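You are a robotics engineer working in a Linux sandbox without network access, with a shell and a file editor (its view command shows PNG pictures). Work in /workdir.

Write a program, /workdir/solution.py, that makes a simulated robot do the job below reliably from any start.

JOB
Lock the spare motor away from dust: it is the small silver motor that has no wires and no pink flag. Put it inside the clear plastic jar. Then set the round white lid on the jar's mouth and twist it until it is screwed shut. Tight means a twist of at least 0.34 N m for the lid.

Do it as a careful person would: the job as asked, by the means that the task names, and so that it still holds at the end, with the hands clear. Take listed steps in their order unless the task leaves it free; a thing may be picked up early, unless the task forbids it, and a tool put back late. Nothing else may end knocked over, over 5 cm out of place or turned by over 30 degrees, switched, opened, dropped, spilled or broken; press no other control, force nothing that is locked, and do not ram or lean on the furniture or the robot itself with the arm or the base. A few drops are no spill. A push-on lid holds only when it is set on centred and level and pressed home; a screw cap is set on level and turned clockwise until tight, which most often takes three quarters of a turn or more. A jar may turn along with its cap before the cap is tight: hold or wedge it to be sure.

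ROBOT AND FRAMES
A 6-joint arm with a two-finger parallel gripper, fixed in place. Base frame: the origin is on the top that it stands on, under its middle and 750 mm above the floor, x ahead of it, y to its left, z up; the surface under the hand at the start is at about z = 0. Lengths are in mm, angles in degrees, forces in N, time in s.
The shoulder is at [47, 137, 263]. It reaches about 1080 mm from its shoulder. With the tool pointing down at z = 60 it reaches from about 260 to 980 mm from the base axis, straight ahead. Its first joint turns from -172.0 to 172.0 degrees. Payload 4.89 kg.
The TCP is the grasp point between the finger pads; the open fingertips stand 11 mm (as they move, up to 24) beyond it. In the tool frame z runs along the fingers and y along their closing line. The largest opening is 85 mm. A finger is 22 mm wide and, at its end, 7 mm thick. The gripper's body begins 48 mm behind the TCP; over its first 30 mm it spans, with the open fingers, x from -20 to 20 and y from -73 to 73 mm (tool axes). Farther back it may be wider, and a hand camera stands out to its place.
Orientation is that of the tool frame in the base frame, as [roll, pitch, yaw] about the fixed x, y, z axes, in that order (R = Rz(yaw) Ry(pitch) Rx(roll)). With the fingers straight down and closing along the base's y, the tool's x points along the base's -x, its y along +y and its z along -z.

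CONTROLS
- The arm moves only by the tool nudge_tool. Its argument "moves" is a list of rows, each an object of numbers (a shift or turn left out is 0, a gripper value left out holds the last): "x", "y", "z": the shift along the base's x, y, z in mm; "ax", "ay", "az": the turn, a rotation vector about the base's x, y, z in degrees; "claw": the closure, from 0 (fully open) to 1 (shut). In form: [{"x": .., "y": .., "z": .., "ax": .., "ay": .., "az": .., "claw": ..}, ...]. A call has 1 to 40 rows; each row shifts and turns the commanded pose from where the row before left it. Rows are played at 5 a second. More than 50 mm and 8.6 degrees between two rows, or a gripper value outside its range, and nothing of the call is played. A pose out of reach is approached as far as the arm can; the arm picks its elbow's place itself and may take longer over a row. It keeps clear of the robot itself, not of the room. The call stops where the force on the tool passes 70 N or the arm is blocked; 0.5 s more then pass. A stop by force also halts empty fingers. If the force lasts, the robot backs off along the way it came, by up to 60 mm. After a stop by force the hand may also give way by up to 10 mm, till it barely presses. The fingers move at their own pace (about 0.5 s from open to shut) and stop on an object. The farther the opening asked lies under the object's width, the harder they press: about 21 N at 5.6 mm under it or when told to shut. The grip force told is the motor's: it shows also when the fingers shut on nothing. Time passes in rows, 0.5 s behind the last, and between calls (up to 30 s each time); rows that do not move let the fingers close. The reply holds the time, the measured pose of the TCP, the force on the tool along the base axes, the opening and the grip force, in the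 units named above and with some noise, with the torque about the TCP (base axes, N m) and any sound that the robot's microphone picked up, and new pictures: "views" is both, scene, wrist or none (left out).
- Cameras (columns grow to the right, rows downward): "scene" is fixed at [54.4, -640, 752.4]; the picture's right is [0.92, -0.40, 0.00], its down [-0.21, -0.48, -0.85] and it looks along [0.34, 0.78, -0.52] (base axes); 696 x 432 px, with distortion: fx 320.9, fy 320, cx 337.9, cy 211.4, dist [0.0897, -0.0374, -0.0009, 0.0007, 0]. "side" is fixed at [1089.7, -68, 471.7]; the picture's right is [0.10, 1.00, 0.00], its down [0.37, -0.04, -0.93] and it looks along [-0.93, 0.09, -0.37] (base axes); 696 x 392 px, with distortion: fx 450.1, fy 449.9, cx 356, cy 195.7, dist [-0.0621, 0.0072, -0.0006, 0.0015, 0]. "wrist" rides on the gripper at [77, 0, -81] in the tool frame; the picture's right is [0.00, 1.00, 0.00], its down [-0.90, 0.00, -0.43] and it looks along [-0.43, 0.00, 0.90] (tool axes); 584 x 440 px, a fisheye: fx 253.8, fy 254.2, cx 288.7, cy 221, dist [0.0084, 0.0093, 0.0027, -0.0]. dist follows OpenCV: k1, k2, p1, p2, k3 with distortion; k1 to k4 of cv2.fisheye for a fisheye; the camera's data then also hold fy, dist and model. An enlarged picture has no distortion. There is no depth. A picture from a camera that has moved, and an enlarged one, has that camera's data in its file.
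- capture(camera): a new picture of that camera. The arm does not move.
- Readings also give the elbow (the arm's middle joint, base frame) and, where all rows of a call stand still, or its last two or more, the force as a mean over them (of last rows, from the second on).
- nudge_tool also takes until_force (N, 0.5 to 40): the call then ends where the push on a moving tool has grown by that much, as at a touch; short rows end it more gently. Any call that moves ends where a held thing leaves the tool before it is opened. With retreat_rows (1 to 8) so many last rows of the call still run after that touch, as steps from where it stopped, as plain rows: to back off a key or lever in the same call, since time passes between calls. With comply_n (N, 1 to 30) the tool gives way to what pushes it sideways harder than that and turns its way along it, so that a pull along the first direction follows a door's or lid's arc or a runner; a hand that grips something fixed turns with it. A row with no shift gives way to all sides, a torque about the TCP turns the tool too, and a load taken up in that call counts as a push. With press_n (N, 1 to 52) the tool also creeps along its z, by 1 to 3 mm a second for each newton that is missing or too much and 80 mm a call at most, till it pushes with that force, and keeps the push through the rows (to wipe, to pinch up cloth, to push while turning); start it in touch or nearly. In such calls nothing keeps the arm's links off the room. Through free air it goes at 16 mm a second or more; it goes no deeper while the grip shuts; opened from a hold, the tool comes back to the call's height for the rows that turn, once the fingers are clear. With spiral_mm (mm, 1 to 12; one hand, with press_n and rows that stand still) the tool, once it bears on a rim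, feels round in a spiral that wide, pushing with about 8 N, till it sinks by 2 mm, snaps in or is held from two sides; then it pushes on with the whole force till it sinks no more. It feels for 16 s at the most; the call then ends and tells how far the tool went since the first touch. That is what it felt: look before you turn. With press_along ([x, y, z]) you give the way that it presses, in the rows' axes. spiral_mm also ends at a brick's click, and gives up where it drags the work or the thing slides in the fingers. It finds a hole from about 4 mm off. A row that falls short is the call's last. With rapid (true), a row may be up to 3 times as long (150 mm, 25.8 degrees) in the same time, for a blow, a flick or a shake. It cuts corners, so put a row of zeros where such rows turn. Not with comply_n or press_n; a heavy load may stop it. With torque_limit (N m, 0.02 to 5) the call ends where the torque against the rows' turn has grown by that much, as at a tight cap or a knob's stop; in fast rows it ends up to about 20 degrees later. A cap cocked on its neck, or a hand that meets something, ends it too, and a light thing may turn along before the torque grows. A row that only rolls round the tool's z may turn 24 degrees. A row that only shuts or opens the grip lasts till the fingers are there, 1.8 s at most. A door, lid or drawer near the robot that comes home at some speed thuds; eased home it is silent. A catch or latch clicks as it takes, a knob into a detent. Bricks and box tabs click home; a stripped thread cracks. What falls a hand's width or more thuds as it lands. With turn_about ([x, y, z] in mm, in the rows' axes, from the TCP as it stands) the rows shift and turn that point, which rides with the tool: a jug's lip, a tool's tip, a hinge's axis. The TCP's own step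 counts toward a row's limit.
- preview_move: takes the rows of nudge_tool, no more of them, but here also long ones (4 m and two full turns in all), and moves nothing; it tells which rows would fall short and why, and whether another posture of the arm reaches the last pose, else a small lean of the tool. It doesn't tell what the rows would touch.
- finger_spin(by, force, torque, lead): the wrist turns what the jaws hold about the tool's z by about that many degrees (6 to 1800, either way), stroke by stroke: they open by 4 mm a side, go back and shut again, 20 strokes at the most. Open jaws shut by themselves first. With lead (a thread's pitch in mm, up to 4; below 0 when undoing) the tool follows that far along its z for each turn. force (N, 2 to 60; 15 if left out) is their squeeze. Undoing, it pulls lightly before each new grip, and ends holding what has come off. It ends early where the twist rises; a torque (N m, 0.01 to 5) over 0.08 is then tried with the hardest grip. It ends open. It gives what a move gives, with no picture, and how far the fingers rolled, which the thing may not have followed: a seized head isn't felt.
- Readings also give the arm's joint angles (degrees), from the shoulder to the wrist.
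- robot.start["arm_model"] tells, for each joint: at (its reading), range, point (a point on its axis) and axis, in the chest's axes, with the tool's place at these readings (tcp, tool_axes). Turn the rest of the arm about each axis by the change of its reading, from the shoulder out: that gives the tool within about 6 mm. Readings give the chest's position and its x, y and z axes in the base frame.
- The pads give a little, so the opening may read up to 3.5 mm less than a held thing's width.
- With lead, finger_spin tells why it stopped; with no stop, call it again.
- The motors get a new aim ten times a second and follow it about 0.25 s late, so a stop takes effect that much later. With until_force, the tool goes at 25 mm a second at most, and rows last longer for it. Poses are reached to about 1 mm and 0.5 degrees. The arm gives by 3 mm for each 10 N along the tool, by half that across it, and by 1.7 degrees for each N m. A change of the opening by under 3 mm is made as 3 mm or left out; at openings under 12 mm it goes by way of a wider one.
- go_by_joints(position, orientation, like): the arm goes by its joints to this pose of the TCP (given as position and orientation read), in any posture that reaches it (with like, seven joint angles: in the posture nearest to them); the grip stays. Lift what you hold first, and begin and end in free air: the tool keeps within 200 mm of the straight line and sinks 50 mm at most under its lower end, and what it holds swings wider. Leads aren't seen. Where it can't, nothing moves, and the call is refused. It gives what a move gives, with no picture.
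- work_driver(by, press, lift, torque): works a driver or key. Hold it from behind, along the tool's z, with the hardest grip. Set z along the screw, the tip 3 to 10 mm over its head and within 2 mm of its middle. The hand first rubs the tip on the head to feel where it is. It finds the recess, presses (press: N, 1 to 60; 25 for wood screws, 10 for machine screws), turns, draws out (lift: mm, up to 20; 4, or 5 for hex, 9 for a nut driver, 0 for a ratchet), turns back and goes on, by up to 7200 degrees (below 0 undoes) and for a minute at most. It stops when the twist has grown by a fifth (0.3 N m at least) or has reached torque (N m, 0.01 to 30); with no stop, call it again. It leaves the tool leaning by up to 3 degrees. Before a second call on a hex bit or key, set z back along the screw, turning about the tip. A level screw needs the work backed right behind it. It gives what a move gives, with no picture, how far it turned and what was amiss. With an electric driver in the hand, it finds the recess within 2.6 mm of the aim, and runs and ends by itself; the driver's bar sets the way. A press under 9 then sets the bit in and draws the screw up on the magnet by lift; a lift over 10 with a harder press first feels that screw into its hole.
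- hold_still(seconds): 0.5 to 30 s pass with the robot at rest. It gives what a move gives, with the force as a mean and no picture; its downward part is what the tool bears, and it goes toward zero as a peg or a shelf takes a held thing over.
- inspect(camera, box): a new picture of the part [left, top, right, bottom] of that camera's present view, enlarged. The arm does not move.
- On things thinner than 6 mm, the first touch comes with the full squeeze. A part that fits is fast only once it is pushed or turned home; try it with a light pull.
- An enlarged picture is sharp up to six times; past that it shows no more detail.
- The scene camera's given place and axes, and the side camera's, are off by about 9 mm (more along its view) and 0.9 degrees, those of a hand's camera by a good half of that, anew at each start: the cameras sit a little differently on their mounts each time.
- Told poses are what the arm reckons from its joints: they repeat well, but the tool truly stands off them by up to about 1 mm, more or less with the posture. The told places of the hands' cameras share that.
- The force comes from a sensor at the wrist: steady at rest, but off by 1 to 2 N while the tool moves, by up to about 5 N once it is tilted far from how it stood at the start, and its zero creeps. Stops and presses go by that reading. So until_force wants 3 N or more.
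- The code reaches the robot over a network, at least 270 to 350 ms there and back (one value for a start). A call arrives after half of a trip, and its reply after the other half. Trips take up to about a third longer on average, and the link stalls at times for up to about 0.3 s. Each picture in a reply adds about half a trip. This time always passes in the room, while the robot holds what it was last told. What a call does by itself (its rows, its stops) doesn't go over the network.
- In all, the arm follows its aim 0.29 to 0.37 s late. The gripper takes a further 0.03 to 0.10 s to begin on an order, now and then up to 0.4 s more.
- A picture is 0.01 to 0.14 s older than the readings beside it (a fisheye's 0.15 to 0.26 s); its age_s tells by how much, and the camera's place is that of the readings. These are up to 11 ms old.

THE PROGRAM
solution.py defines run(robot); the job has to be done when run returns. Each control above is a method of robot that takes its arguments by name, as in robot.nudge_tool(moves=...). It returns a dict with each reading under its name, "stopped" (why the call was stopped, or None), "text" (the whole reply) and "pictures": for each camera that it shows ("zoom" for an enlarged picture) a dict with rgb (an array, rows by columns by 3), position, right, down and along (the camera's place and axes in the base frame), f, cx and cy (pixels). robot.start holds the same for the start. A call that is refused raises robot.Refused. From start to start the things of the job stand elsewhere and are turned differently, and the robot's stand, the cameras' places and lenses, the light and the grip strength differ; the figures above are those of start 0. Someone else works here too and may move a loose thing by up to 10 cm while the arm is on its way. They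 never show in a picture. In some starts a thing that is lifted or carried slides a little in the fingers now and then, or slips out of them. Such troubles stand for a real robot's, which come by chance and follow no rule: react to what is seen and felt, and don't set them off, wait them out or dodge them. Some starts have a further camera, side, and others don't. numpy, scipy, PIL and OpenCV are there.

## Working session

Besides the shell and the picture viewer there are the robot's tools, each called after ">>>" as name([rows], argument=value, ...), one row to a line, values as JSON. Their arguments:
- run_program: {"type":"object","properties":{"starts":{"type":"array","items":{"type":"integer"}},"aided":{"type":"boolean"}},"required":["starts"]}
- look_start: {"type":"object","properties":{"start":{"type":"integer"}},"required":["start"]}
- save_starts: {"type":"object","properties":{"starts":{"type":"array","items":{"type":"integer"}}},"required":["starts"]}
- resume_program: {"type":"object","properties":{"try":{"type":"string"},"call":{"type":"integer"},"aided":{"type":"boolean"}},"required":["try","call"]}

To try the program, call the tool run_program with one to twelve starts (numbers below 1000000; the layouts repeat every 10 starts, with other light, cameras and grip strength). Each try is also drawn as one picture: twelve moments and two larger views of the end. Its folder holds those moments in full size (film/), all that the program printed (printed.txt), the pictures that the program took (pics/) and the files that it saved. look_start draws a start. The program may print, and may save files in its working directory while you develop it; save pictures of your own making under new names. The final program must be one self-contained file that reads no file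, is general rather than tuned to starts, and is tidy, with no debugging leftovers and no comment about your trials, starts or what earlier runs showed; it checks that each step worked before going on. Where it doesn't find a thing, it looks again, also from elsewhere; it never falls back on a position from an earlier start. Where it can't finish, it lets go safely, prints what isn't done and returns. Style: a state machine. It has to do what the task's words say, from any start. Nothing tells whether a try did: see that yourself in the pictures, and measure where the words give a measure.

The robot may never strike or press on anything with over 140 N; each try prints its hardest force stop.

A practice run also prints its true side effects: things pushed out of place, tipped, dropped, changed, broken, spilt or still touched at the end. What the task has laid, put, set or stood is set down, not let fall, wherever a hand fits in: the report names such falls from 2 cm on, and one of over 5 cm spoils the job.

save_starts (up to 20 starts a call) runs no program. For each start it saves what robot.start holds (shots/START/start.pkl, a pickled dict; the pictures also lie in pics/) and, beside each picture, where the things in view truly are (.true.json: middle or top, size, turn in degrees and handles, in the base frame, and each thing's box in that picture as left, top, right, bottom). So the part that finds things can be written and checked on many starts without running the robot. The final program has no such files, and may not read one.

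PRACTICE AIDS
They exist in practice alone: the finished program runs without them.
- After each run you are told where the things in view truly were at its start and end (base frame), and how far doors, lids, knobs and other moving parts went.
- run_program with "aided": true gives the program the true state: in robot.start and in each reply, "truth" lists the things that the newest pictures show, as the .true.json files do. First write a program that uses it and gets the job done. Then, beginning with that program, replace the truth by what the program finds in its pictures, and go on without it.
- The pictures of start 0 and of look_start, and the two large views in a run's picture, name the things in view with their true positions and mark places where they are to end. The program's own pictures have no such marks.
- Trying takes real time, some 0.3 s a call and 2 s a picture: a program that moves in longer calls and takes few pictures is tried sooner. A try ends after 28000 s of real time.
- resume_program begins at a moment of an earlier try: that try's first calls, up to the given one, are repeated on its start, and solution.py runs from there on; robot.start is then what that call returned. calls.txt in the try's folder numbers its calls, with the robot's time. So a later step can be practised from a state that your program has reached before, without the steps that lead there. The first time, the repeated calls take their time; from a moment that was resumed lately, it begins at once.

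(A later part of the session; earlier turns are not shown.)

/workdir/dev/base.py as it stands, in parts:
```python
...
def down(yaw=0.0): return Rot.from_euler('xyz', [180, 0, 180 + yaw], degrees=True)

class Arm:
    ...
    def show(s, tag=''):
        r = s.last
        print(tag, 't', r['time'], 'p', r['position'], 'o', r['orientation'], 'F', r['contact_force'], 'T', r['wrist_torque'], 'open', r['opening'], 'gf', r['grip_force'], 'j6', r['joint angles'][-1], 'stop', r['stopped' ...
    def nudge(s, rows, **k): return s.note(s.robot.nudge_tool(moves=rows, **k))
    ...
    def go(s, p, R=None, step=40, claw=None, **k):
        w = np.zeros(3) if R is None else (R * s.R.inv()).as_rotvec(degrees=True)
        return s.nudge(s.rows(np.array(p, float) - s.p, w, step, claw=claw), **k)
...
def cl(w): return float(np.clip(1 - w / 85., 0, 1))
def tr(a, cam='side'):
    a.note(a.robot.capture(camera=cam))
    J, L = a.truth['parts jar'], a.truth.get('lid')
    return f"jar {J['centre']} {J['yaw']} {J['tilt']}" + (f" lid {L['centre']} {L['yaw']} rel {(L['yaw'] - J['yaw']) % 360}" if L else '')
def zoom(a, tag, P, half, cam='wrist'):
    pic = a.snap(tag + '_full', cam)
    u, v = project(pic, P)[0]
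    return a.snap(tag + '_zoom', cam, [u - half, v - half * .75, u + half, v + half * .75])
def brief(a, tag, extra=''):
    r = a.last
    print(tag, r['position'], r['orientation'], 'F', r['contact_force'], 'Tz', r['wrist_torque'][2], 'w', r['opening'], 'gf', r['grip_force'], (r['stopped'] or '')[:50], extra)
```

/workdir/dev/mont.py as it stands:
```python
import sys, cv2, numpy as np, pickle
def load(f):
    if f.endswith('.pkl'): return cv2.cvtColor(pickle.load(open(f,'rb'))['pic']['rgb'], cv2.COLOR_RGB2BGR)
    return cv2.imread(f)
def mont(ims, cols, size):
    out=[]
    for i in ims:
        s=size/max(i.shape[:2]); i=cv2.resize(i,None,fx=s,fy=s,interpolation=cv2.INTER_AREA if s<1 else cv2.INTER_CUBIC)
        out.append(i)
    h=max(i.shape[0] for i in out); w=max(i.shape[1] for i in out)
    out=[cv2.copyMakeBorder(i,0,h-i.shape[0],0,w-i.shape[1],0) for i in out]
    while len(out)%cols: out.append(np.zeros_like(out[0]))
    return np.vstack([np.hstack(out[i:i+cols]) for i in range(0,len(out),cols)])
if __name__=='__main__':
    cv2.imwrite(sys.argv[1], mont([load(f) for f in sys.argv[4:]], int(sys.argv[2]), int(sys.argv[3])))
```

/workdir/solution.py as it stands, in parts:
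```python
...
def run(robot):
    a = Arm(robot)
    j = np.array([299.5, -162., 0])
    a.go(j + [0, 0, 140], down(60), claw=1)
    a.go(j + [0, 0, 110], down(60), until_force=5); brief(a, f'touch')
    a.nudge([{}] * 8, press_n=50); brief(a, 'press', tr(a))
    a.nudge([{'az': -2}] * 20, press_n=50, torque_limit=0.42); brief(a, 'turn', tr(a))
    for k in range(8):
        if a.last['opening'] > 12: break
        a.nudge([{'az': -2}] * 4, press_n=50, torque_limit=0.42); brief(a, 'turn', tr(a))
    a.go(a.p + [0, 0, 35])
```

>>> resume_program(try="006_start0", call=30, aided=true)

```text
start 0: the program ran to its end; ended at 74 s after 23 calls; force stops 0; side effects: none; picture: runs/008_start0/film.png
truly, at the start (base frame, mm): spare motor middle [369.0, 73.0, 8.0], turned -39.0 degrees; parts jar middle [299.0, -161.0, 49.0], turned -100.0 degrees; green and black wire middle [587.0, 130.0, 3.0]; blue and red wire middle [588.0, 129.0, 3.0]; blue and red wire middle [574.0, 96.0, 3.0]; green and black wire middle [573.0, 94.0, 4.0]; far gear motor middle [572.0, 86.0, 5.0], turned 176.0 degrees; far small motor middle [554.0, 75.0, 8.0], turned -176.0 degrees; right pad forward key middle [583.0, 6.0, 25.0], slid to -0.0 (shut 0.0, open 2.0); near small motor middle [617.0, 31.0, 8.0], turned -172.0 degrees; near small motor flag middle [617.0, 26.0, 8.0], turned to -0.0 degrees (shut 0.0, open 360.0); right pad outer key middle [597.0, -7.0, 25.0], slid to -0.0 (shut 0.0, open 2.0); wire spool middle [650.0, 350.0, 14.0], turned 120.0 degrees; near gear motor middle [636.0, 37.0, 5.0], turned -154.0 degrees; right pad inner key middle [572.0, -9.0, 25.0], slid to -0.0 (shut 0.0, open 2.0); left pad forward key middle [517.0, -2.0, 25.0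], slid to -0.0 (shut 0.0, open 2.0)
truly, at the end (base frame, mm): spare motor middle [295.0, -169.0, 12.0], turned -106.0 degrees; parts jar middle [295.0, -169.0, 49.0], turned -116.0 degrees; lid middle [295.0, -169.0, 95.0], turned -132.0 degrees; left pad outer key middle [504.0, -16.0, 25.0], slid to -0.0 (shut 0.0, open 2.0); left pad reverse key middle [519.0, -29.0, 25.0], slid to -0.0 (shut 0.0, open 2.0); left pad forward key middle [517.0, -2.0, 25.0], slid to -0.0 (shut 0.0, open 2.0); left pad inner key middle [532.0, -15.0, 25.0], slid to -0.0 (shut 0.0, open 2.0); bottle cap middle [291.0, 130.0, 10.0], turned 30.0 degrees; lithium cell middle [553.0, -40.0, 9.0], turned 6.0 degrees; remote control lid middle [550.0, -20.0, 20.0], turned to -0.0 degrees (shut 0.0, open 125.0); bottle cap middle [237.0, 130.0, 10.0], turned 0.0 degrees; remote control middle [551.0, -18.0, 10.0], turned 6.0 degrees; parts tray middle [265.0, 150.0, 11.0], turned -4.0 degrees; right pad inner key middle [572.0, -9.0, 25.0], slid to -0.0 (shut 0.0, open 2.0); right pad reverse key middle [585.0, -22.0, 25.0], slid to -0.0 (shut 0.0, open 2.0); tape roll middle [430.0, 130.0, 5.0], turned 0.0 degrees
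truly, parts that move: right pad forward key slides from 0 (shut) to 2 (open) mm: -0 at the start, -0 to -0 on the way, -0 at the end; near small motor flag turns from 0 (shut) to 360 (open) degrees: -0 at the start, -0 to -0 on the way, -0 at the end; right pad outer key slides from 0 (shut) to 2 (open) mm: -0 at the start, -0 to -0 on the way, -0 at the end; right pad inner key slides from 0 (shut) to 2 (open) mm: -0 at the start, -0 to -0 on the way, -0 at the end; left pad forward key slides from 0 (shut) to 2 (open) mm: -0 at the start, -0 to -0 on the way, -0 at the end; left pad outer key slides from 0 (shut) to 2 (open) mm: -0 at the start, -0 to -0 on the way, -0 at the end; left pad reverse key slides from 0 (shut) to 2 (open) mm: -0 at the start, -0 to -0 on the way, -0 at the end; left pad inner key slides from 0 (shut) to 2 (open) mm: -0 at the start, -0 to -0 on the way, -0 at the end
touch [296.8, -163.2, 137.9] [-179.3, -0.1, -58.3] F [0.0, 0.1, -0.4] Tz -0.01 w 0.0 gf 15.3  
press [297.4, -164.0, 125.5] [-179.4, -0.2, -58.2] F [-5.6, 6.5, 50.3] Tz 0.01 w 0.0 gf 11.5  jar [300.0, -163.0, 49.0] -114.0 0 lid [300.0, -163.0, 94.0] -130.0 rel 344.0
turn [297.0, -164.7, 125.5] [-179.2, -0.3, -58.6] F [-1.6, 8.2, 50.5] Tz 0.06 w 0.0 gf 11.5  jar [300.0, -164.0, 49.0] -114.0 0 lid [300.0, -164.0, 94.0] -130.0 rel 344.0
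turn [296.8, -165.2, 125.8] [-178.9, -0.5, -59.0] F [1.5, 8.0, 49.7] Tz 0.03 w 0.0 gf 11.3  jar [300.0, -164.0, 49.0] -114.0 0 lid [299.0, -165.0, 94.0] -131.0 rel 343.0
turn [296.1, -166.0, 125.9] [-178.8, -0.6, -59.1] F [3.0, 8.0, 49.5] Tz -0.01 w 0.0 gf 11.0  jar [299.0, -165.0, 49.0] -114.0 0 lid [299.0, -165.0, 94.0] -131.0 rel 343.0
turn [295.7, -166.7, 125.8] [-178.7, -0.6, -59.6] F [5.5, 7.8, 49.5] Tz -0.01 w 0.0 gf 11.6  jar [299.0, -166.0, 49.0] -115.0 0 lid [298.0, -166.0, 95.0] -131.0 rel 344.0
turn [294.5, -168.0, 125.8] [-178.4, -0.6, -60.1] F [7.2, 6.8, 49.2] Tz -0.03 w 0.0 gf 11.2  jar [298.0, -167.0, 49.0] -115.0 1 lid [297.0, -167.0, 95.0] -132.0 rel 343.0
turn [293.7, -168.6, 125.8] [-178.4, -0.7, -60.2] F [7.7, 6.3, 48.2] Tz -0.06 w 0.0 gf 10.9  jar [297.0, -167.0, 49.0] -115.0 1 lid [297.0, -168.0, 95.0] -132.0 rel 343.0
turn [292.3, -169.3, 126.0] [-178.4, -0.6, -60.7] F [8.1, 4.9, 48.2] Tz -0.02 w 0.0 gf 11.0  jar [296.0, -168.0, 49.0] -116.0 1 lid [295.0, -169.0, 95.0] -132.0 rel 344.0
turn [291.1, -170.0, 126.3] [-178.4, -0.7, -61.0] F [8.0, 7.0, 51.3] Tz -0.06 w 0.0 gf 11.1  jar [295.0, -169.0, 49.0] -116.0 1 lid [294.0, -169.0, 95.0] -132.0 rel 344.0
turn [289.8, -170.6, 126.3] [-178.5, -0.7, -61.0] F [7.1, 5.9, 48.9] Tz -0.03 w 0.0 gf 11.2  jar [294.0, -169.0, 49.0] -116.0 2 lid [293.0, -170.0, 95.0] -132.0 rel 344.0
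```

```bash
cd /workdir; sed -i 's/down(60)/down(0)/g' solution.py; tail -12 solution.py
```

```text
def run(robot):
    a = Arm(robot)
    j = np.array([299.5, -162., 0])
    a.go(j + [0, 0, 140], down(0), claw=1)
    a.go(j + [0, 0, 110], down(0), until_force=5); brief(a, f'touch')
    a.nudge([{}] * 8, press_n=50); brief(a, 'press', tr(a))
    a.nudge([{'az': -2}] * 20, press_n=50, torque_limit=0.42); brief(a, 'turn', tr(a))
    for k in range(8):
        if a.last['opening'] > 12: break
        a.nudge([{'az': -2}] * 4, press_n=50, torque_limit=0.42); brief(a, 'turn', tr(a))
    a.go(a.p + [0, 0, 35])
```

>>> resume_program(try="006_start0", call=30, aided=true)

```text
start 0: the program ran to its end; ended at 89 s after 23 calls; force stops 1, the hardest at 70 N; side effects: none; picture: runs/009_start0/film.png
truly, at the start (base frame, mm): spare motor middle [369.0, 73.0, 8.0], turned -39.0 degrees; parts jar middle [299.0, -161.0, 49.0], turned -100.0 degrees; green and black wire middle [587.0, 130.0, 3.0]; blue and red wire middle [588.0, 129.0, 3.0]; blue and red wire middle [574.0, 96.0, 3.0]; green and black wire middle [573.0, 94.0, 4.0]; far gear motor middle [572.0, 86.0, 5.0], turned 176.0 degrees; far small motor middle [554.0, 75.0, 8.0], turned -176.0 degrees; right pad forward key middle [583.0, 6.0, 25.0], slid to -0.0 (shut 0.0, open 2.0); near small motor middle [617.0, 31.0, 8.0], turned -172.0 degrees; near small motor flag middle [617.0, 26.0, 8.0], turned to -0.0 degrees (shut 0.0, open 360.0); right pad outer key middle [597.0, -7.0, 25.0], slid to -0.0 (shut 0.0, open 2.0); wire spool middle [650.0, 350.0, 14.0], turned 120.0 degrees; near gear motor middle [636.0, 37.0, 5.0], turned -154.0 degrees; right pad inner key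 middle [572.0, -9.0, 25.0], slid to -0.0 (shut 0.0, open 2.0); left pad forward key middle [517.0, -2.0, 25.0], slid to -0.0 (shut 0.0, open 2.0)
truly, at the end (base frame, mm): spare motor middle [304.0, -166.0, 12.0], turned -123.0 degrees; parts jar middle [304.0, -167.0, 49.0], turned -133.0 degrees; lid middle [304.0, -167.0, 94.0], turned 164.0 degrees; left pad outer key middle [504.0, -16.0, 25.0], slid to -0.0 (shut 0.0, open 2.0); left pad reverse key middle [519.0, -29.0, 25.0], slid to -0.0 (shut 0.0, open 2.0); left pad forward key middle [517.0, -2.0, 25.0], slid to -0.0 (shut 0.0, open 2.0); left pad inner key middle [532.0, -15.0, 25.0], slid to -0.0 (shut 0.0, open 2.0); lithium cell middle [553.0, -40.0, 9.0], turned 6.0 degrees; remote control lid middle [550.0, -20.0, 20.0], turned to -0.0 degrees (shut 0.0, open 125.0); remote control middle [551.0, -18.0, 10.0], turned 6.0 degrees; bottle cap middle [291.0, 130.0, 10.0], turned 30.0 degrees; bottle cap middle [237.0, 130.0, 10.0], turned 0.0 degrees; right pad inner key middle [572.0, -9.0, 25.0], slid to -0.0 (shut 0.0, open 2.0); right pad reverse key middle [585.0, -22.0, 25.0], slid to -0.0 (shut 0.0, open 2.0); parts tray middle [265.0, 150.0, 11.0], turned -4.0 degrees; tape roll middle [430.0, 130.0, 5.0], turned 0.0 degrees
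truly, parts that move: right pad forward key slides from 0 (shut) to 2 (open) mm: -0 at the start, -0 to -0 on the way, -0 at the end; near small motor flag turns from 0 (shut) to 360 (open) degrees: -0 at the start, -0 to -0 on the way, -0 at the end; right pad outer key slides from 0 (shut) to 2 (open) mm: -0 at the start, -0 to -0 on the way, -0 at the end; right pad inner key slides from 0 (shut) to 2 (open) mm: -0 at the start, -0 to -0 on the way, -0 at the end; left pad forward key slides from 0 (shut) to 2 (open) mm: -0 at the start, -0 to -0 on the way, -0 at the end; left pad outer key slides from 0 (shut) to 2 (open) mm: -0 at the start, -0 to -0 on the way, -0 at the end; left pad reverse key slides from 0 (shut) to 2 (open) mm: -0 at the start, -0 to -0 on the way, -0 at the end; left pad inner key slides from 0 (shut) to 2 (open) mm: -0 at the start, -0 to -0 on the way, -0 at the end
touch [299.3, -161.7, 126.5] [-179.8, -0.1, 180.0] F [-0.4, 0.1, 1.1] Tz -0.01 w 0.0 gf 11.1 stopped in row 1: the force on the tool changed by 
press [300.3, -163.5, 126.6] [-179.7, -0.1, 179.9] F [-0.4, 1.7, 2.7] Tz 0.0 w 0.0 gf 10.5 stopped in row 8: the force on the tool passed its jar [300.0, -164.0, 49.0] -114.0 0 lid [300.0, -164.0, 95.0] -130.0 rel 344.0
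turn [302.4, -165.3, 125.1] [-179.4, 0.3, 140.3] F [-2.2, 6.0, 49.9] Tz 0.09 w 0.0 gf 11.3  jar [301.0, -166.0, 49.0] -116.0 0 lid [301.0, -166.0, 94.0] -169.0 rel 307.0
turn [302.3, -166.1, 125.2] [-179.4, 0.2, 132.4] F [-0.1, 5.2, 49.1] Tz 0.19 w 0.0 gf 11.8  jar [301.0, -166.0, 49.0] -117.0 0 lid [301.0, -166.0, 94.0] -177.0 rel 300.0
turn [301.9, -166.5, 125.1] [-179.6, 0.6, 124.6] F [-1.5, 1.9, 48.8] Tz 0.21 w 0.0 gf 11.2  jar [301.0, -166.0, 49.0] -119.0 0 lid [301.0, -166.0, 94.0] 180.0 rel 299.0
turn [301.7, -167.3, 125.2] [-179.4, 0.4, 116.4] F [-1.4, 1.3, 48.4] Tz 0.25 w 0.0 gf 11.4  jar [301.0, -167.0, 49.0] -121.0 0 lid [301.0, -167.0, 94.0] 177.0 rel 298.0
turn [301.8, -167.5, 125.2] [-179.4, 0.4, 108.6] F [-3.4, 0.1, 51.1] Tz 0.23 w 0.0 gf 10.7  jar [302.0, -167.0, 49.0] -123.0 0 lid [302.0, -167.0, 94.0] 174.0 rel 297.0
turn [301.8, -167.5, 125.2] [-179.6, 0.6, 100.5] F [-2.9, 0.2, 51.6] Tz 0.22 w 0.0 gf 10.9  jar [302.0, -167.0, 49.0] -126.0 0 lid [302.0, -166.0, 94.0] 172.0 rel 298.0
turn [302.0, -167.5, 125.2] [-179.6, 0.5, 92.6] F [-3.2, 0.4, 51.6] Tz 0.29 w 0.0 gf 11.0  jar [303.0, -167.0, 49.0] -128.0 0 lid [303.0, -167.0, 94.0] 169.0 rel 297.0
turn [302.1, -167.4, 125.2] [-179.7, 0.5, 84.5] F [-2.7, -0.2, 48.4] Tz 0.26 w 0.0 gf 10.4  jar [303.0, -167.0, 49.0] -130.0 0 lid [303.0, -166.0, 94.0] 167.0 rel 297.0
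turn [302.5, -167.3, 125.2] [-179.9, 0.4, 76.6] F [-2.8, 0.0, 51.2] Tz 0.22 w 0.0 gf 11.8  jar [304.0, -167.0, 49.0] -133.0 0 lid [304.0, -167.0, 94.0] 164.0 rel 297.0
```

```bash
cd /workdir; cat dev/base.py > solution.py; cat >> solution.py <<'EOF'

def tip(w): return 11 + np.sqrt(57.5**2 - (37 - (85.4 - w) / 2)**2) - 44
def run(robot):
    a = Arm(robot)
    j = np.array([299.5, -162., 101.5])
    a.go(j + [0, 0, 60], down(0), claw=cl(46))
    R = Rot.from_euler('y', 60, degrees=True) * down(0)
    c = np.array([-11, 0, tip(46)])
    print(R.as_matrix().round(2))
    a.go(j + [0, 0, 30] - R.apply(c), R); a.go(j + [0, 0, 12] - R.apply(c), R); a.show('tilted')
    a.go(j + [0, 0, -8] - R.apply(c), R, until_force=5); brief(a, f'touch', a.p + a.R.apply(c))
    def T():
        F = np.array(a.last['contact_force']); r = a.R.apply(c) / 1000
        return 'Taxis %.3f' % (a.last['wrist_torque'][2] - np.cross(r, F)[2])
    kw = dict(press_along=[0, 0, -1])
    a.nudge([{}] * 4, press_n=20, **kw); brief(a, 'press', tr(a))
    a.nudge([{}] * 4, press_n=40, **kw); brief(a, 'press', tr(a))
    a.nudge([{}] * 4, press_n=52, **kw); brief(a, 'press', tr(a))
    zoom(a, 'press', j, 70, 'scene')
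    for k in range(10):
        if a.last['opening'] > 60: break
        a.nudge([{'az': -3}] * (10 if k == 0 else 2), press_n=52, torque_limit=0.5, turn_about=list(map(float, a.R.apply(c))), **kw); brief(a, 'turn', T() + tr(a))
    a.go(a.p + [0, 0, 45])
EOF
```

```text
(no output)
```

>>> resume_program(try="006_start0", call=30, aided=true)

```text
start 0: the program ran to its end; ended at 92 s after 33 calls; force stops 0; side effects: none; picture: runs/010_start0/film.png
truly, at the start (base frame, mm): spare motor middle [369.0, 73.0, 8.0], turned -39.0 degrees; parts jar middle [299.0, -161.0, 49.0], turned -100.0 degrees; green and black wire middle [587.0, 130.0, 3.0]; blue and red wire middle [588.0, 129.0, 3.0]; blue and red wire middle [574.0, 96.0, 3.0]; green and black wire middle [573.0, 94.0, 4.0]; far gear motor middle [572.0, 86.0, 5.0], turned 176.0 degrees; far small motor middle [554.0, 75.0, 8.0], turned -176.0 degrees; right pad forward key middle [583.0, 6.0, 25.0], slid to -0.0 (shut 0.0, open 2.0); near small motor middle [617.0, 31.0, 8.0], turned -172.0 degrees; near small motor flag middle [617.0, 26.0, 8.0], turned to -0.0 degrees (shut 0.0, open 360.0); right pad outer key middle [597.0, -7.0, 25.0], slid to -0.0 (shut 0.0, open 2.0); wire spool middle [650.0, 350.0, 14.0], turned 120.0 degrees; near gear motor middle [636.0, 37.0, 5.0], turned -154.0 degrees; right pad inner key middle [572.0, -9.0, 25.0], slid to -0.0 (shut 0.0, open 2.0); left pad forward key middle [517.0, -2.0, 25.0], slid to -0.0 (shut 0.0, open 2.0)
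truly, at the end (base frame, mm): spare motor middle [300.0, -161.0, 12.0], turned -125.0 degrees; parts jar middle [301.0, -160.0, 49.0], turned -136.0 degrees; lid middle [301.0, -160.0, 94.0], turned 153.0 degrees; spare motor shaft middle [315.0, -172.0, 12.0], turned to -0.0 degrees (shut 0.0, open 360.0); left pad outer key middle [504.0, -16.0, 25.0], slid to -0.0 (shut 0.0, open 2.0); left pad reverse key middle [519.0, -29.0, 25.0], slid to -0.0 (shut 0.0, open 2.0); left pad forward key middle [517.0, -2.0, 25.0], slid to -0.0 (shut 0.0, open 2.0); left pad inner key middle [532.0, -15.0, 25.0], slid to -0.0 (shut 0.0, open 2.0); lithium cell middle [553.0, -40.0, 9.0], turned 6.0 degrees; remote control lid middle [550.0, -20.0, 20.0], turned to -0.0 degrees (shut 0.0, open 125.0); remote control middle [551.0, -18.0, 10.0], turned 6.0 degrees; bottle cap middle [291.0, 130.0, 10.0], turned 30.0 degrees; right pad inner key middle [572.0, -9.0, 25.0], slid to -0.0 (shut 0.0, open 2.0); bottle cap middle [237.0, 130.0, 10.0], turned 0.0 degrees; right pad reverse key middle [585.0, -22.0, 25.0], slid to -0.0 (shut 0.0, open 2.0); right pad forward key middle [583.0, 6.0, 25.0], slid to -0.0 (shut 0.0, open 2.0)
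truly, parts that move: right pad forward key slides from 0 (shut) to 2 (open) mm: -0 at the start, -0 to -0 on the way, -0 at the end; near small motor flag turns from 0 (shut) to 360 (open) degrees: -0 at the start, -0 to -0 on the way, -0 at the end; right pad outer key slides from 0 (shut) to 2 (open) mm: -0 at the start, -0 to -0 on the way, -0 at the end; right pad inner key slides from 0 (shut) to 2 (open) mm: -0 at the start, -0 to -0 on the way, -0 at the end; left pad forward key slides from 0 (shut) to 2 (open) mm: -0 at the start, -0 to -0 on the way, -0 at the end; left pad outer key slides from 0 (shut) to 2 (open) mm: -0 at the start, -0 to -0 on the way, -0 at the end; left pad reverse key slides from 0 (shut) to 2 (open) mm: -0 at the start, -0 to -0 on the way, -0 at the end; left pad inner key slides from 0 (shut) to 2 (open) mm: -0 at the start, -0 to -0 on the way, -0 at the end
press [313.2, -161.7, 121.6] [-180.0, -60.6, -179.9] F [-2.7, -0.6, 19.2] Tz -0.11 w 46.4 gf 1.1  jar [299.0, -162.0, 49.0] -114.0 0 lid [299.0, -162.0, 95.0] -130.0 rel 344.0
press [313.6, -161.9, 121.1] [179.9, -61.2, -179.8] F [-5.1, 0.2, 37.1] Tz -0.08 w 47.5 gf 2.2  jar [299.0, -162.0, 49.0] -114.0 0 lid [299.0, -162.0, 94.0] -130.0 rel 344.0
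press [313.7, -162.1, 120.7] [179.9, -61.6, -179.7] F [-4.4, 0.4, 52.8] Tz -0.04 w 48.9 gf 4.2  jar [300.0, -162.0, 49.0] -113.0 0 lid [300.0, -162.0, 94.0] -129.0 rel 344.0
turn [313.1, -169.1, 120.9] [179.9, -61.4, 150.0] F [0.1, 0.8, 48.3] Tz -0.15 w 45.6 gf 18.6  Taxis -0.140jar [300.0, -163.0, 49.0] -114.0 0 lid [300.0, -163.0, 94.0] -160.0 rel 314.0
turn [312.4, -170.5, 120.7] [180.0, -61.5, 144.4] F [2.9, -0.2, 51.8] Tz -0.05 w 45.6 gf 17.5  Taxis -0.029jar [300.0, -163.0, 49.0] -114.0 0 lid [300.0, -163.0, 94.0] -166.0 rel 308.0
turn [310.1, -171.6, 120.0] [180.0, -61.6, 138.1] F [0.7, -1.1, 51.1] Tz -0.08 w 51.3 gf 9.1  Taxis -0.085jar [300.0, -163.0, 49.0] -114.0 0 lid [300.0, -163.0, 94.0] -171.0 rel 303.0
turn [310.5, -173.2, 120.4] [179.8, -61.6, 132.6] F [3.8, -1.3, 56.0] Tz -0.03 w 44.8 gf 15.1  Taxis -0.003jar [300.0, -163.0, 49.0] -115.0 0 lid [300.0, -163.0, 94.0] -177.0 rel 298.0
turn [308.2, -173.4, 119.5] [179.7, -61.7, 126.3] F [-0.8, -0.2, 51.4] Tz -0.08 w 52.4 gf 5.7  Taxis -0.091jar [300.0, -163.0, 49.0] -116.0 0 lid [300.0, -163.0, 94.0] 177.0 rel 293.0
turn [307.3, -175.3, 121.2] [179.5, -62.1, 123.0] F [-1.5, -1.9, 6.3] Tz -0.06 w 53.2 gf 7.7 stopped in row 2: the torque grew by the amount as Taxis -0.092jar [300.0, -160.0, 49.0] -117.0 0 lid [300.0, -160.0, 94.0] 172.0 rel 289.0
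turn [306.9, -174.9, 119.5] [179.6, -63.0, 117.2] F [-0.4, 1.5, 41.8] Tz 0.02 w 50.8 gf 8.4  Taxis 0.025jar [300.0, -159.0, 49.0] -123.0 0 lid [300.0, -159.0, 94.0] 167.0 rel 290.0
turn [304.9, -176.8, 121.0] [178.7, -64.0, 114.0] F [1.5, 0.3, 6.0] Tz 0.1 w 47.5 gf 0.1 stopped in row 2: the torque grew by the amount as Taxis 0.122jar [301.0, -159.0, 49.0] -126.0 0 lid [301.0, -159.0, 94.0] 163.0 rel 289.0
turn [303.9, -177.5, 120.3] [179.3, -65.0, 108.5] F [2.8, -1.4, 7.1] Tz 0.13 w 46.7 gf 0.8 stopped in row 2: the torque grew by the amount as Taxis 0.164jar [301.0, -160.0, 49.0] -131.0 0 lid [300.0, -160.0, 94.0] 158.0 rel 289.0
turn [301.6, -177.9, 119.0] [179.3, -66.0, 103.1] F [-0.1, -1.7, 41.2] Tz 0.45 w 49.1 gf 4.8  Taxis 0.443jar [301.0, -160.0, 49.0] -136.0 0 lid [301.0, -160.0, 94.0] 154.0 rel 290.0
```

```bash
cd /workdir; cat dev/base.py > solution.py; cat >> solution.py <<'EOF'

def run(robot):
    a = Arm(robot)
    j = np.array([299.5, -162., 0])
    a.go(j + [0, 0, 140], down(0), claw=cl(36))
    a.go(j + [0, 0, 110], down(0), until_force=4); brief(a, f'touch')
    a.nudge([{'z': -3}] * 2); brief(a, 'press', tr(a))
    a.nudge([{'z': -3, 'claw': cl(33)}] * 2); brief(a, 'press', tr(a))
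    a.nudge([{'z': -2, 'claw': 1}] * 2); brief(a, 'press', tr(a))
    for k in range(2):
        F = a.last['contact_force']
        a.nudge([{'x': F[0] * .15, 'y': F[1] * .15, 'z': float(np.clip((F[2] - 58) * .3, -4, 4))}]); brief(a, 'trim', tr(a))
    zoom(a, 'press', j + [0, 0, 100], 60, 'side')
    a.nudge([{'az': -4}] * 10, torque_limit=0.42); brief(a, 'turn', tr(a))
    for k in range(6):
        if a.last['opening'] > 60: break
        a.nudge([{'az': -2}] * 3, torque_limit=0.42); brief(a, 'turn', tr(a))
    a.go(a.p + [0, 0, 45])
EOF
```

```text
(no output)
```

>>> resume_program(try="006_start0", call=30, aided=true)

```text
start 0: the program ran to its end; ended at 84 s after 29 calls; force stops 1, the hardest at 70 N; side effects: none; picture: runs/011_start0/film.png
truly, at the start (base frame, mm): spare motor middle [369.0, 73.0, 8.0], turned -39.0 degrees; parts jar middle [299.0, -161.0, 49.0], turned -100.0 degrees; green and black wire middle [587.0, 130.0, 3.0]; blue and red wire middle [588.0, 129.0, 3.0]; blue and red wire middle [574.0, 96.0, 3.0]; green and black wire middle [573.0, 94.0, 4.0]; far gear motor middle [572.0, 86.0, 5.0], turned 176.0 degrees; far small motor middle [554.0, 75.0, 8.0], turned -176.0 degrees; right pad forward key middle [583.0, 6.0, 25.0], slid to -0.0 (shut 0.0, open 2.0); near small motor middle [617.0, 31.0, 8.0], turned -172.0 degrees; near small motor flag middle [617.0, 26.0, 8.0], turned to -0.0 degrees (shut 0.0, open 360.0); right pad outer key middle [597.0, -7.0, 25.0], slid to -0.0 (shut 0.0, open 2.0); wire spool middle [650.0, 350.0, 14.0], turned 120.0 degrees; near gear motor middle [636.0, 37.0, 5.0], turned -154.0 degrees; right pad inner key middle [572.0, -9.0, 25.0], slid to -0.0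 (shut 0.0, open 2.0); left pad forward key middle [517.0, -2.0, 25.0], slid to -0.0 (shut 0.0, open 2.0)
truly, at the end (base frame, mm): spare motor middle [300.0, -164.0, 12.0], turned -108.0 degrees; parts jar middle [300.0, -165.0, 49.0], turned -118.0 degrees; lid middle [300.0, -165.0, 94.0], turned -172.0 degrees; left pad outer key middle [504.0, -16.0, 25.0], slid to -0.0 (shut 0.0, open 2.0); left pad reverse key middle [519.0, -29.0, 25.0], slid to -0.0 (shut 0.0, open 2.0); left pad forward key middle [517.0, -2.0, 25.0], slid to -0.0 (shut 0.0, open 2.0); left pad inner key middle [532.0, -15.0, 25.0], slid to -0.0 (shut 0.0, open 2.0); lithium cell middle [553.0, -40.0, 9.0], turned 6.0 degrees; remote control lid middle [550.0, -20.0, 20.0], turned to -0.0 degrees (shut 0.0, open 125.0); remote control middle [551.0, -18.0, 10.0], turned 6.0 degrees; bottle cap middle [291.0, 130.0, 10.0], turned 30.0 degrees; bottle cap middle [237.0, 130.0, 10.0], turned 0.0 degrees; right pad inner key middle [572.0, -9.0, 25.0], slid to -0.0 (shut 0.0, open 2.0); right pad reverse key middle [585.0, -22.0, 25.0], slid to -0.0 (shut 0.0, open 2.0); parts tray middle [265.0, 150.0, 11.0], turned -4.0 degrees; tape roll middle [430.0, 130.0, 5.0], turned 0.0 degrees
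truly, parts that move: right pad forward key slides from 0 (shut) to 2 (open) mm: -0 at the start, -0 to -0 on the way, -0 at the end; near small motor flag turns from 0 (shut) to 360 (open) degrees: -0 at the start, -0 to -0 on the way, -0 at the end; right pad outer key slides from 0 (shut) to 2 (open) mm: -0 at the start, -0 to -0 on the way, -0 at the end; right pad inner key slides from 0 (shut) to 2 (open) mm: -0 at the start, -0 to -0 on the way, -0 at the end; left pad forward key slides from 0 (shut) to 2 (open) mm: -0 at the start, -0 to -0 on the way, -0 at the end; left pad outer key slides from 0 (shut) to 2 (open) mm: -0 at the start, -0 to -0 on the way, -0 at the end; left pad reverse key slides from 0 (shut) to 2 (open) mm: -0 at the start, -0 to -0 on the way, -0 at the end; left pad inner key slides from 0 (shut) to 2 (open) mm: -0 at the start, -0 to -0 on the way, -0 at the end
touch [299.1, -161.6, 125.6] [-179.9, -0.1, 179.7] F [-0.2, 0.2, 1.8] Tz 0.0 w 36.5 gf 0.0 stopped in row 1: the force on the tool changed by 
press [299.6, -162.3, 124.8] [180.0, -0.1, 179.7] F [-2.7, 2.4, 17.1] Tz -0.01 w 38.1 gf 3.2  jar [299.0, -162.0, 49.0] -114.0 0 lid [299.0, -162.0, 95.0] -130.0 rel 344.0
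press [299.9, -163.3, 123.0] [-179.7, -0.1, 180.0] F [-0.5, 2.8, 29.5] Tz -0.02 w 41.6 gf 8.6  jar [300.0, -162.0, 49.0] -114.0 0 lid [300.0, -162.0, 94.0] -130.0 rel 344.0
press [300.7, -163.5, 125.3] [-179.7, 0.1, -179.9] F [-3.1, 3.2, 43.4] Tz -0.02 w 28.4 gf 18.1  jar [300.0, -162.0, 49.0] -114.0 0 lid [300.0, -162.0, 94.0] -129.0 rel 345.0
trim [301.2, -163.6, 126.8] [-179.8, 0.2, -179.9] F [-0.1, 5.9, 15.9] Tz 0.05 w 15.1 gf 6.8 stopped in row 1: the force on the tool passed its jar [300.0, -165.0, 49.0] -114.0 0 lid [300.0, -165.0, 95.0] -130.0 rel 344.0
trim [300.9, -164.1, 126.1] [-179.7, 0.1, -179.9] F [-1.8, 0.4, 17.6] Tz 0.0 w 0.0 gf 11.6  jar [300.0, -165.0, 49.0] -114.0 0 lid [300.0, -165.0, 95.0] -130.0 rel 344.0
turn [301.7, -164.6, 125.8] [-179.6, 0.4, 140.4] F [-0.6, -1.0, 16.4] Tz 0.12 w 0.0 gf 11.5  jar [300.0, -165.0, 49.0] -115.0 0 lid [300.0, -165.0, 94.0] -168.0 rel 307.0
turn [301.3, -164.5, 125.8] [-179.6, 0.5, 134.5] F [1.5, -1.1, 16.2] Tz 0.08 w 0.0 gf 10.9  jar [300.0, -165.0, 49.0] -115.0 0 lid [300.0, -165.0, 94.0] -169.0 rel 306.0
turn [301.6, -164.6, 125.8] [-179.4, 0.5, 128.2] F [-1.2, -0.2, 16.8] Tz 0.1 w 0.0 gf 10.7  jar [300.0, -165.0, 49.0] -116.0 0 lid [300.0, -165.0, 94.0] -169.0 rel 307.0
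turn [301.7, -164.8, 125.8] [-179.4, 0.3, 122.5] F [-0.8, 0.2, 16.1] Tz 0.1 w 0.0 gf 11.1  jar [300.0, -165.0, 49.0] -117.0 0 lid [300.0, -165.0, 94.0] -170.0 rel 307.0
turn [301.5, -164.6, 125.8] [-179.5, 0.5, 116.2] F [-1.9, -1.2, 16.3] Tz 0.03 w 0.0 gf 11.2  jar [300.0, -165.0, 49.0] -117.0 0 lid [300.0, -165.0, 94.0] -171.0 rel 306.0
turn [301.4, -164.7, 125.8] [-179.7, 0.5, 110.6] F [-0.6, -0.1, 16.8] Tz 0.09 w 0.0 gf 11.0  jar [300.0, -165.0, 49.0] -118.0 0 lid [300.0, -165.0, 94.0] -171.0 rel 307.0
turn [301.5, -165.0, 125.8] [-179.8, 0.2, 104.3] F [-1.1, 0.3, 16.5] Tz 0.11 w 0.0 gf 11.2  jar [300.0, -165.0, 49.0] -118.0 0 lid [300.0, -165.0, 94.0] -172.0 rel 306.0
```

```bash
cd /workdir; cat dev/base.py > solution.py; cat >> solution.py <<'EOF'

def tip(w): return 11 + np.sqrt(57.5**2 - (37 - (85.4 - w) / 2)**2) - 44
def run(robot):
    a = Arm(robot)
    j = np.array([299.5, -162., 101.5])
    a.go(j + [0, 0, 60], down(0), claw=cl(48))
    R = Rot.from_euler('y', 80, degrees=True) * down(0)
    c = np.array([-11, 0, tip(48)])
    def T():
        F = np.array(a.last['contact_force']); r = a.R.apply(c) / 1000
        return 'Taxis %.3f ' % (a.last['wrist_torque'][2] - np.cross(r, F)[2])
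    a.go(j + [0, 0, 40] - R.apply(c), R); a.go(j + [0, 0, 12] - R.apply(c), R); a.show('tilted')
    for k in range(3): a.nudge([{}]); brief(a, 'free', T())
    a.go(j + [0, 0, -8] - R.apply(c), R, until_force=4); brief(a, f'touch', (a.p + a.R.apply(c)).round(1))
    a.nudge([{'z': -2}] * 2); brief(a, 'press', T())
    for k in range(3):
        F = a.last['contact_force']
        a.nudge([{'z': float(np.clip((F[2] - 55) * .15, -3, 3)) / 2}] * 2); brief(a, 'trim', T())
    zoom(a, 'press', j, 70, 'scene')
    for k in range(14):
        if a.last['opening'] > 60: break
        a.nudge([{'az': -3 if k == 0 else -2}] * (10 if k == 0 else 2), turn_about=list(map(float, a.R.apply(c)))); brief(a, 'turn', T() + tr(a, 'scene'))
    for k in range(3): a.nudge([{}]); brief(a, 'still', T())
    a.go(a.p + [0, 0, 45]); brief(a, 'free', T())
EOF
```

```text
(no output)
```

>>> resume_program(try="006_start0", call=30, aided=true)

```text
start 0: the program ran to its end; ended at 102 s after 45 calls; force stops 0; side effects: none; picture: runs/012_start0/film.png
truly, at the start (base frame, mm): spare motor middle [369.0, 73.0, 8.0], turned -39.0 degrees; parts jar middle [299.0, -161.0, 49.0], turned -100.0 degrees; green and black wire middle [587.0, 130.0, 3.0]; blue and red wire middle [588.0, 129.0, 3.0]; blue and red wire middle [574.0, 96.0, 3.0]; green and black wire middle [573.0, 94.0, 4.0]; far gear motor middle [572.0, 86.0, 5.0], turned 176.0 degrees; far small motor middle [554.0, 75.0, 8.0], turned -176.0 degrees; right pad forward key middle [583.0, 6.0, 25.0], slid to -0.0 (shut 0.0, open 2.0); near small motor middle [617.0, 31.0, 8.0], turned -172.0 degrees; near small motor flag middle [617.0, 26.0, 8.0], turned to -0.0 degrees (shut 0.0, open 360.0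); right pad outer key middle [597.0, -7.0, 25.0], slid to -0.0 (shut 0.0, open 2.0); wire spool middle [650.0, 350.0, 14.0], turned 120.0 degrees; near gear motor middle [636.0, 37.0, 5.0], turned -154.0 degrees; right pad inner key middle [572.0, -9.0, 25.0], slid to -0.0 (shut 0.0, open 2.0); left pad forward key middle [517.0, -2.0, 25.0], slid to -0.0 (shut 0.0, open 2.0)
truly, at the end (base frame, mm): spare motor middle [298.0, -161.0, 12.0], turned -133.0 degrees; parts jar middle [298.0, -161.0, 49.0], turned -143.0 degrees; lid middle [298.0, -161.0, 94.0], turned 149.0 degrees; spare motor shaft middle [312.0, -174.0, 12.0], turned to -0.0 degrees (shut 0.0, open 360.0); left pad outer key middle [504.0, -16.0, 25.0], slid to -0.0 (shut 0.0, open 2.0); left pad reverse key middle [519.0, -29.0, 25.0], slid to -0.0 (shut 0.0, open 2.0); left pad forward key middle [517.0, -2.0, 25.0], slid to -0.0 (shut 0.0, open 2.0); left pad inner key middle [532.0, -15.0, 25.0], slid to -0.0 (shut 0.0, open 2.0); lithium cell middle [553.0, -40.0, 9.0], turned 6.0 degrees; remote control lid middle [550.0, -20.0, 20.0], turned to -0.0 degrees (shut 0.0, open 125.0); remote control middle [551.0, -18.0, 10.0], turned 6.0 degrees; bottle cap middle [291.0, 130.0, 10.0], turned 30.0 degrees; right pad inner key middle [572.0, -9.0, 25.0], slid to -0.0 (shut 0.0, open 2.0); bottle cap middle [237.0, 130.0, 10.0], turned 0.0 degrees; right pad reverse key middle [585.0, -22.0, 25.0], slid to -0.0 (shut 0.0, open 2.0); right pad forward key middle [583.0, 6.0, 25.0], slid to -0.0 (shut 0.0, open 2.0)
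truly, parts that move: right pad forward key slides from 0 (shut) to 2 (open) mm: -0 at the start, -0 to -0 on the way, -0 at the end; near small motor flag turns from 0 (shut) to 360 (open) degrees: -0 at the start, -0 to -0 on the way, -0 at the end; right pad outer key slides from 0 (shut) to 2 (open) mm: -0 at the start, -0 to -0 on the way, -0 at the end; right pad inner key slides from 0 (shut) to 2 (open) mm: -0 at the start, -0 to -0 on the way, -0 at the end; left pad forward key slides from 0 (shut) to 2 (open) mm: -0 at the start, -0 to -0 on the way, -0 at the end; left pad outer key slides from 0 (shut) to 2 (open) mm: -0 at the start, -0 to -0 on the way, -0 at the end; left pad reverse key slides from 0 (shut) to 2 (open) mm: -0 at the start, -0 to -0 on the way, -0 at the end; left pad inner key slides from 0 (shut) to 2 (open) mm: -0 at the start, -0 to -0 on the way, -0 at the end
, -162.0, 49.0] -115.0 0 lid [299.0, -162.0, 94.0] -167.0 rel 308.0
turn [313.9, -174.6, 114.4] [179.5, -81.8, 138.9] F [1.6, -2.5, 44.0] Tz 0.02 w 48.3 gf 0.9  Taxis 0.004 jar [298.0, -162.0, 49.0] -115.0 0 lid [298.0, -162.0, 94.0] -171.0 rel 304.0
turn [312.9, -175.6, 114.5] [179.2, -81.9, 135.4] F [1.1, -3.1, 43.8] Tz 0.06 w 48.9 gf 0.1  Taxis 0.033 jar [298.0, -162.0, 49.0] -116.0 0 lid [298.0, -162.0, 94.0] -175.0 rel 301.0
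turn [311.8, -176.7, 114.6] [179.8, -81.9, 131.0] F [1.7, -1.4, 43.8] Tz 0.11 w 48.9 gf 1.0  Taxis 0.117 jar [298.0, -162.0, 49.0] -117.0 0 lid [298.0, -162.0, 94.0] -179.0 rel 298.0
turn [310.4, -177.6, 114.5] [179.5, -81.8, 127.2] F [2.2, -1.5, 43.8] Tz 0.21 w 49.1 gf 1.3  Taxis 0.227 jar [298.0, -162.0, 49.0] -118.0 0 lid [298.0, -162.0, 94.0] 177.0 rel 295.0
turn [309.2, -178.3, 114.4] [179.1, -81.9, 123.8] F [2.0, -1.8, 43.3] Tz 0.36 w 49.1 gf 2.5  Taxis 0.374 jar [298.0, -162.0, 49.0] -120.0 0 lid [298.0, -162.0, 94.0] 173.0 rel 293.0
turn [307.8, -178.8, 114.3] [-180.0, -82.0, 118.8] F [0.1, -2.4, 43.4] Tz 0.38 w 49.7 gf 2.2  Taxis 0.359 jar [298.0, -161.0, 49.0] -123.0 0 lid [298.0, -161.0, 94.0] 169.0 rel 292.0
turn [306.5, -179.3, 114.1] [-179.2, -82.1, 113.8] F [0.8, -2.7, 44.0] Tz 0.37 w 49.7 gf 2.5  Taxis 0.362 jar [298.0, -161.0, 49.0] -127.0 0 lid [298.0, -161.0, 94.0] 165.0 rel 292.0
turn [305.5, -179.9, 114.4] [-179.5, -82.0, 110.3] F [0.9, -1.8, 44.3] Tz 0.46 w 49.7 gf 2.6  Taxis 0.464 jar [298.0, -161.0, 49.0] -131.0 0 lid [298.0, -161.0, 94.0] 161.0 rel 292.0
turn [303.6, -180.0, 114.4] [179.8, -81.9, 106.9] F [2.4, -2.2, 44.5] Tz 0.5 w 49.7 gf 2.1  Taxis 0.533 jar [298.0, -161.0, 49.0] -135.0 0 lid [298.0, -161.0, 94.0] 157.0 rel 292.0
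turn [302.8, -180.4, 114.5] [179.9, -82.2, 102.8] F [1.2, -1.6, 45.0] Tz 0.59 w 49.7 gf 2.5  Taxis 0.606 jar [298.0, -161.0, 49.0] -138.0 0 lid [298.0, -161.0, 94.0] 153.0 rel 291.0
turn [301.8, -180.9, 114.2] [-179.3, -82.1, 98.3] F [1.4, -1.2, 44.7] Tz 0.55 w 49.7 gf 2.5  Taxis 0.574 jar [298.0, -161.0, 49.0] -142.0 0 lid [298.0, -161.0, 94.0] 150.0 rel 292.0
still [301.6, -181.1, 114.1] [-179.5, -82.3, 97.7] F [1.0, -1.3, 44.3] Tz 0.27 w 49.7 gf 1.8  Taxis 0.286 
still [301.7, -181.1, 114.1] [-179.5, -82.3, 97.6] F [1.8, -1.3, 44.1] Tz 0.33 w 49.1 gf 1.8  Taxis 0.362 
still [301.7, -181.2, 114.1] [-179.5, -82.3, 97.6] F [2.0, -1.1, 44.0] Tz 0.31 w 49.1 gf 1.6  Taxis 0.346 
free [301.4, -181.0, 148.8] [-179.7, -80.1, 97.8] F [2.4, -2.1, 1.9] Tz 0.3 w 48.3 gf 0.0  Taxis 0.340
```

```bash
cd /workdir/runs/012_start0; head -11 printed.txt | cut -c1-200; python3 ../../dev/mont.py ../../v/a.png 2 600 *press_zoom.pkl film/07*
```

```text
tilted t 58.0 p [318.6, -162.4, 128.0] o [179.1, -80.1, -179.4] F [-1.6, -0.8, 0.7] T [0.0, -0.19, -0.07] open 48.3 gf 0.2 j6 -6.5 stop None
free [318.6, -162.3, 128.1] [179.1, -79.9, -179.4] F [-1.1, -1.0, 0.5] Tz -0.1 w 48.3 gf 0.1  Taxis -0.119 
free [318.6, -162.3, 128.1] [179.1, -79.9, -179.4] F [-1.3, -0.6, 0.5] Tz -0.04 w 48.3 gf 0.0  Taxis -0.052 
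free [318.6, -162.3, 128.1] [179.1, -79.9, -179.4] F [-1.5, -0.8, 0.5] Tz -0.08 w 48.3 gf 0.0  Taxis -0.096 
touch [318.7, -162.1, 116.4] [179.3, -80.2, -179.5] F [-1.5, -0.3, 2.7] Tz -0.01 w 48.3 gf 0.5 stopped in row 1: the force on the tool changed by [ 299.4 -162.   101.9]
press [318.9, -162.1, 115.8] [179.2, -80.7, -179.4] F [-0.9, -1.0, 16.1] Tz -0.08 w 48.3 gf 0.2  Taxis -0.100 
trim [319.0, -162.0, 115.5] [179.2, -81.1, -179.3] F [-1.2, -0.7, 26.0] Tz -0.03 w 48.3 gf 0.3  Taxis -0.044 
trim [319.1, -162.0, 115.3] [179.2, -81.6, -179.4] F [-1.5, -0.9, 38.1] Tz -0.06 w 48.3 gf 0.3  Taxis -0.078 
trim [319.2, -161.9, 115.1] [179.3, -82.0, -179.4] F [-1.8, -1.0, 46.6] Tz -0.05 w 48.3 gf 0.1  Taxis -0.070 
turn [316.5, -171.5, 114.8] [179.1, -81.7, 151.2] F [0.8, -1.2, 43.9] Tz -0.06 w 48.3 gf 0.4  Taxis -0.073 jar [299.0, -162.0, 49.0] -114.0 0 lid [299.0, -162.0, 94.0] -159.0 rel 315.0
turn [315.6, -172.9, 114.6] [179.2, -82.0, 147.0] F [0.6, -2.0, 43.6] Tz -0.08 w 48.3 gf 0.5  Taxis -0.106 jar [299.0, -162.0, 49.0] -115.0 0 lid [299.0, -162.0, 94.0] -163.0 rel 312.0
```

View /workdir/v/a.png

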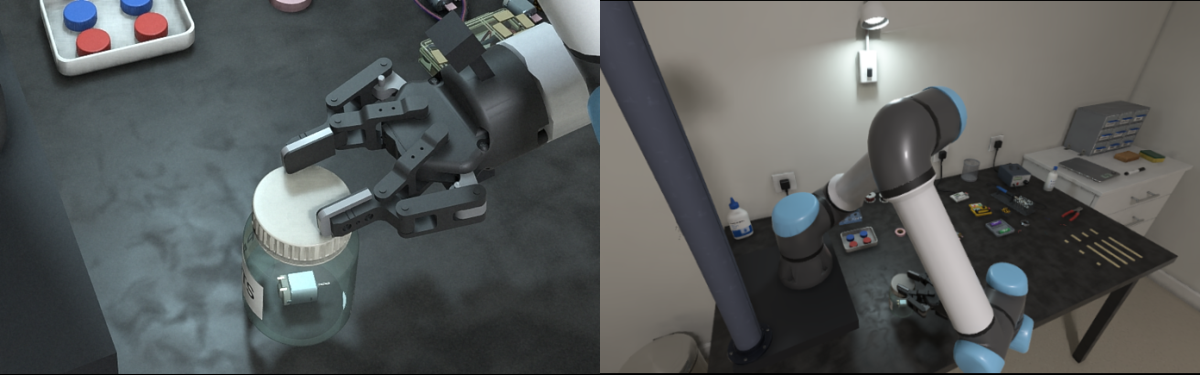

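```bash
cd /workdir; cat dev/base.py > solution.py; cat >> solution.py <<'EOF'

def run(robot):
    a = Arm(robot)
    a.nudge([{'z': -2.2}] * 2); brief(a, 'press')
    for k in range(3):
        a.nudge([{'az': -12, 'z': -0.13}] * 6, torque_limit=0.2); brief(a, 'turn', tr(a))
    F = a.last['contact_force']
    a.nudge([{'x': F[0] * .15, 'y': F[1] * .15, 'z': (F[2] - 18) * .3}]); brief(a, 'trim')
    for lim in (0.06, 0.09, 0.12, 0.15, 0.18, 0.21, 0.24, 0.27, 0.3):
        a.nudge([{}] * 8); brief(a, 'rest')
        a.nudge([{'az': -1.5}] * 10, torque_limit=lim); brief(a, f'lim {lim}', tr(a))
        if a.last['stopped'] and lim == .06: print(a.last['stopped'])
        F = a.last['contact_force']
        a.nudge([{'x': F[0] * .15, 'y': F[1] * .15, 'z': (F[2] - 18) * .3}])
        if a.last['joint angles'][-1] > 158: break
EOF
```

```text
(no output)
```

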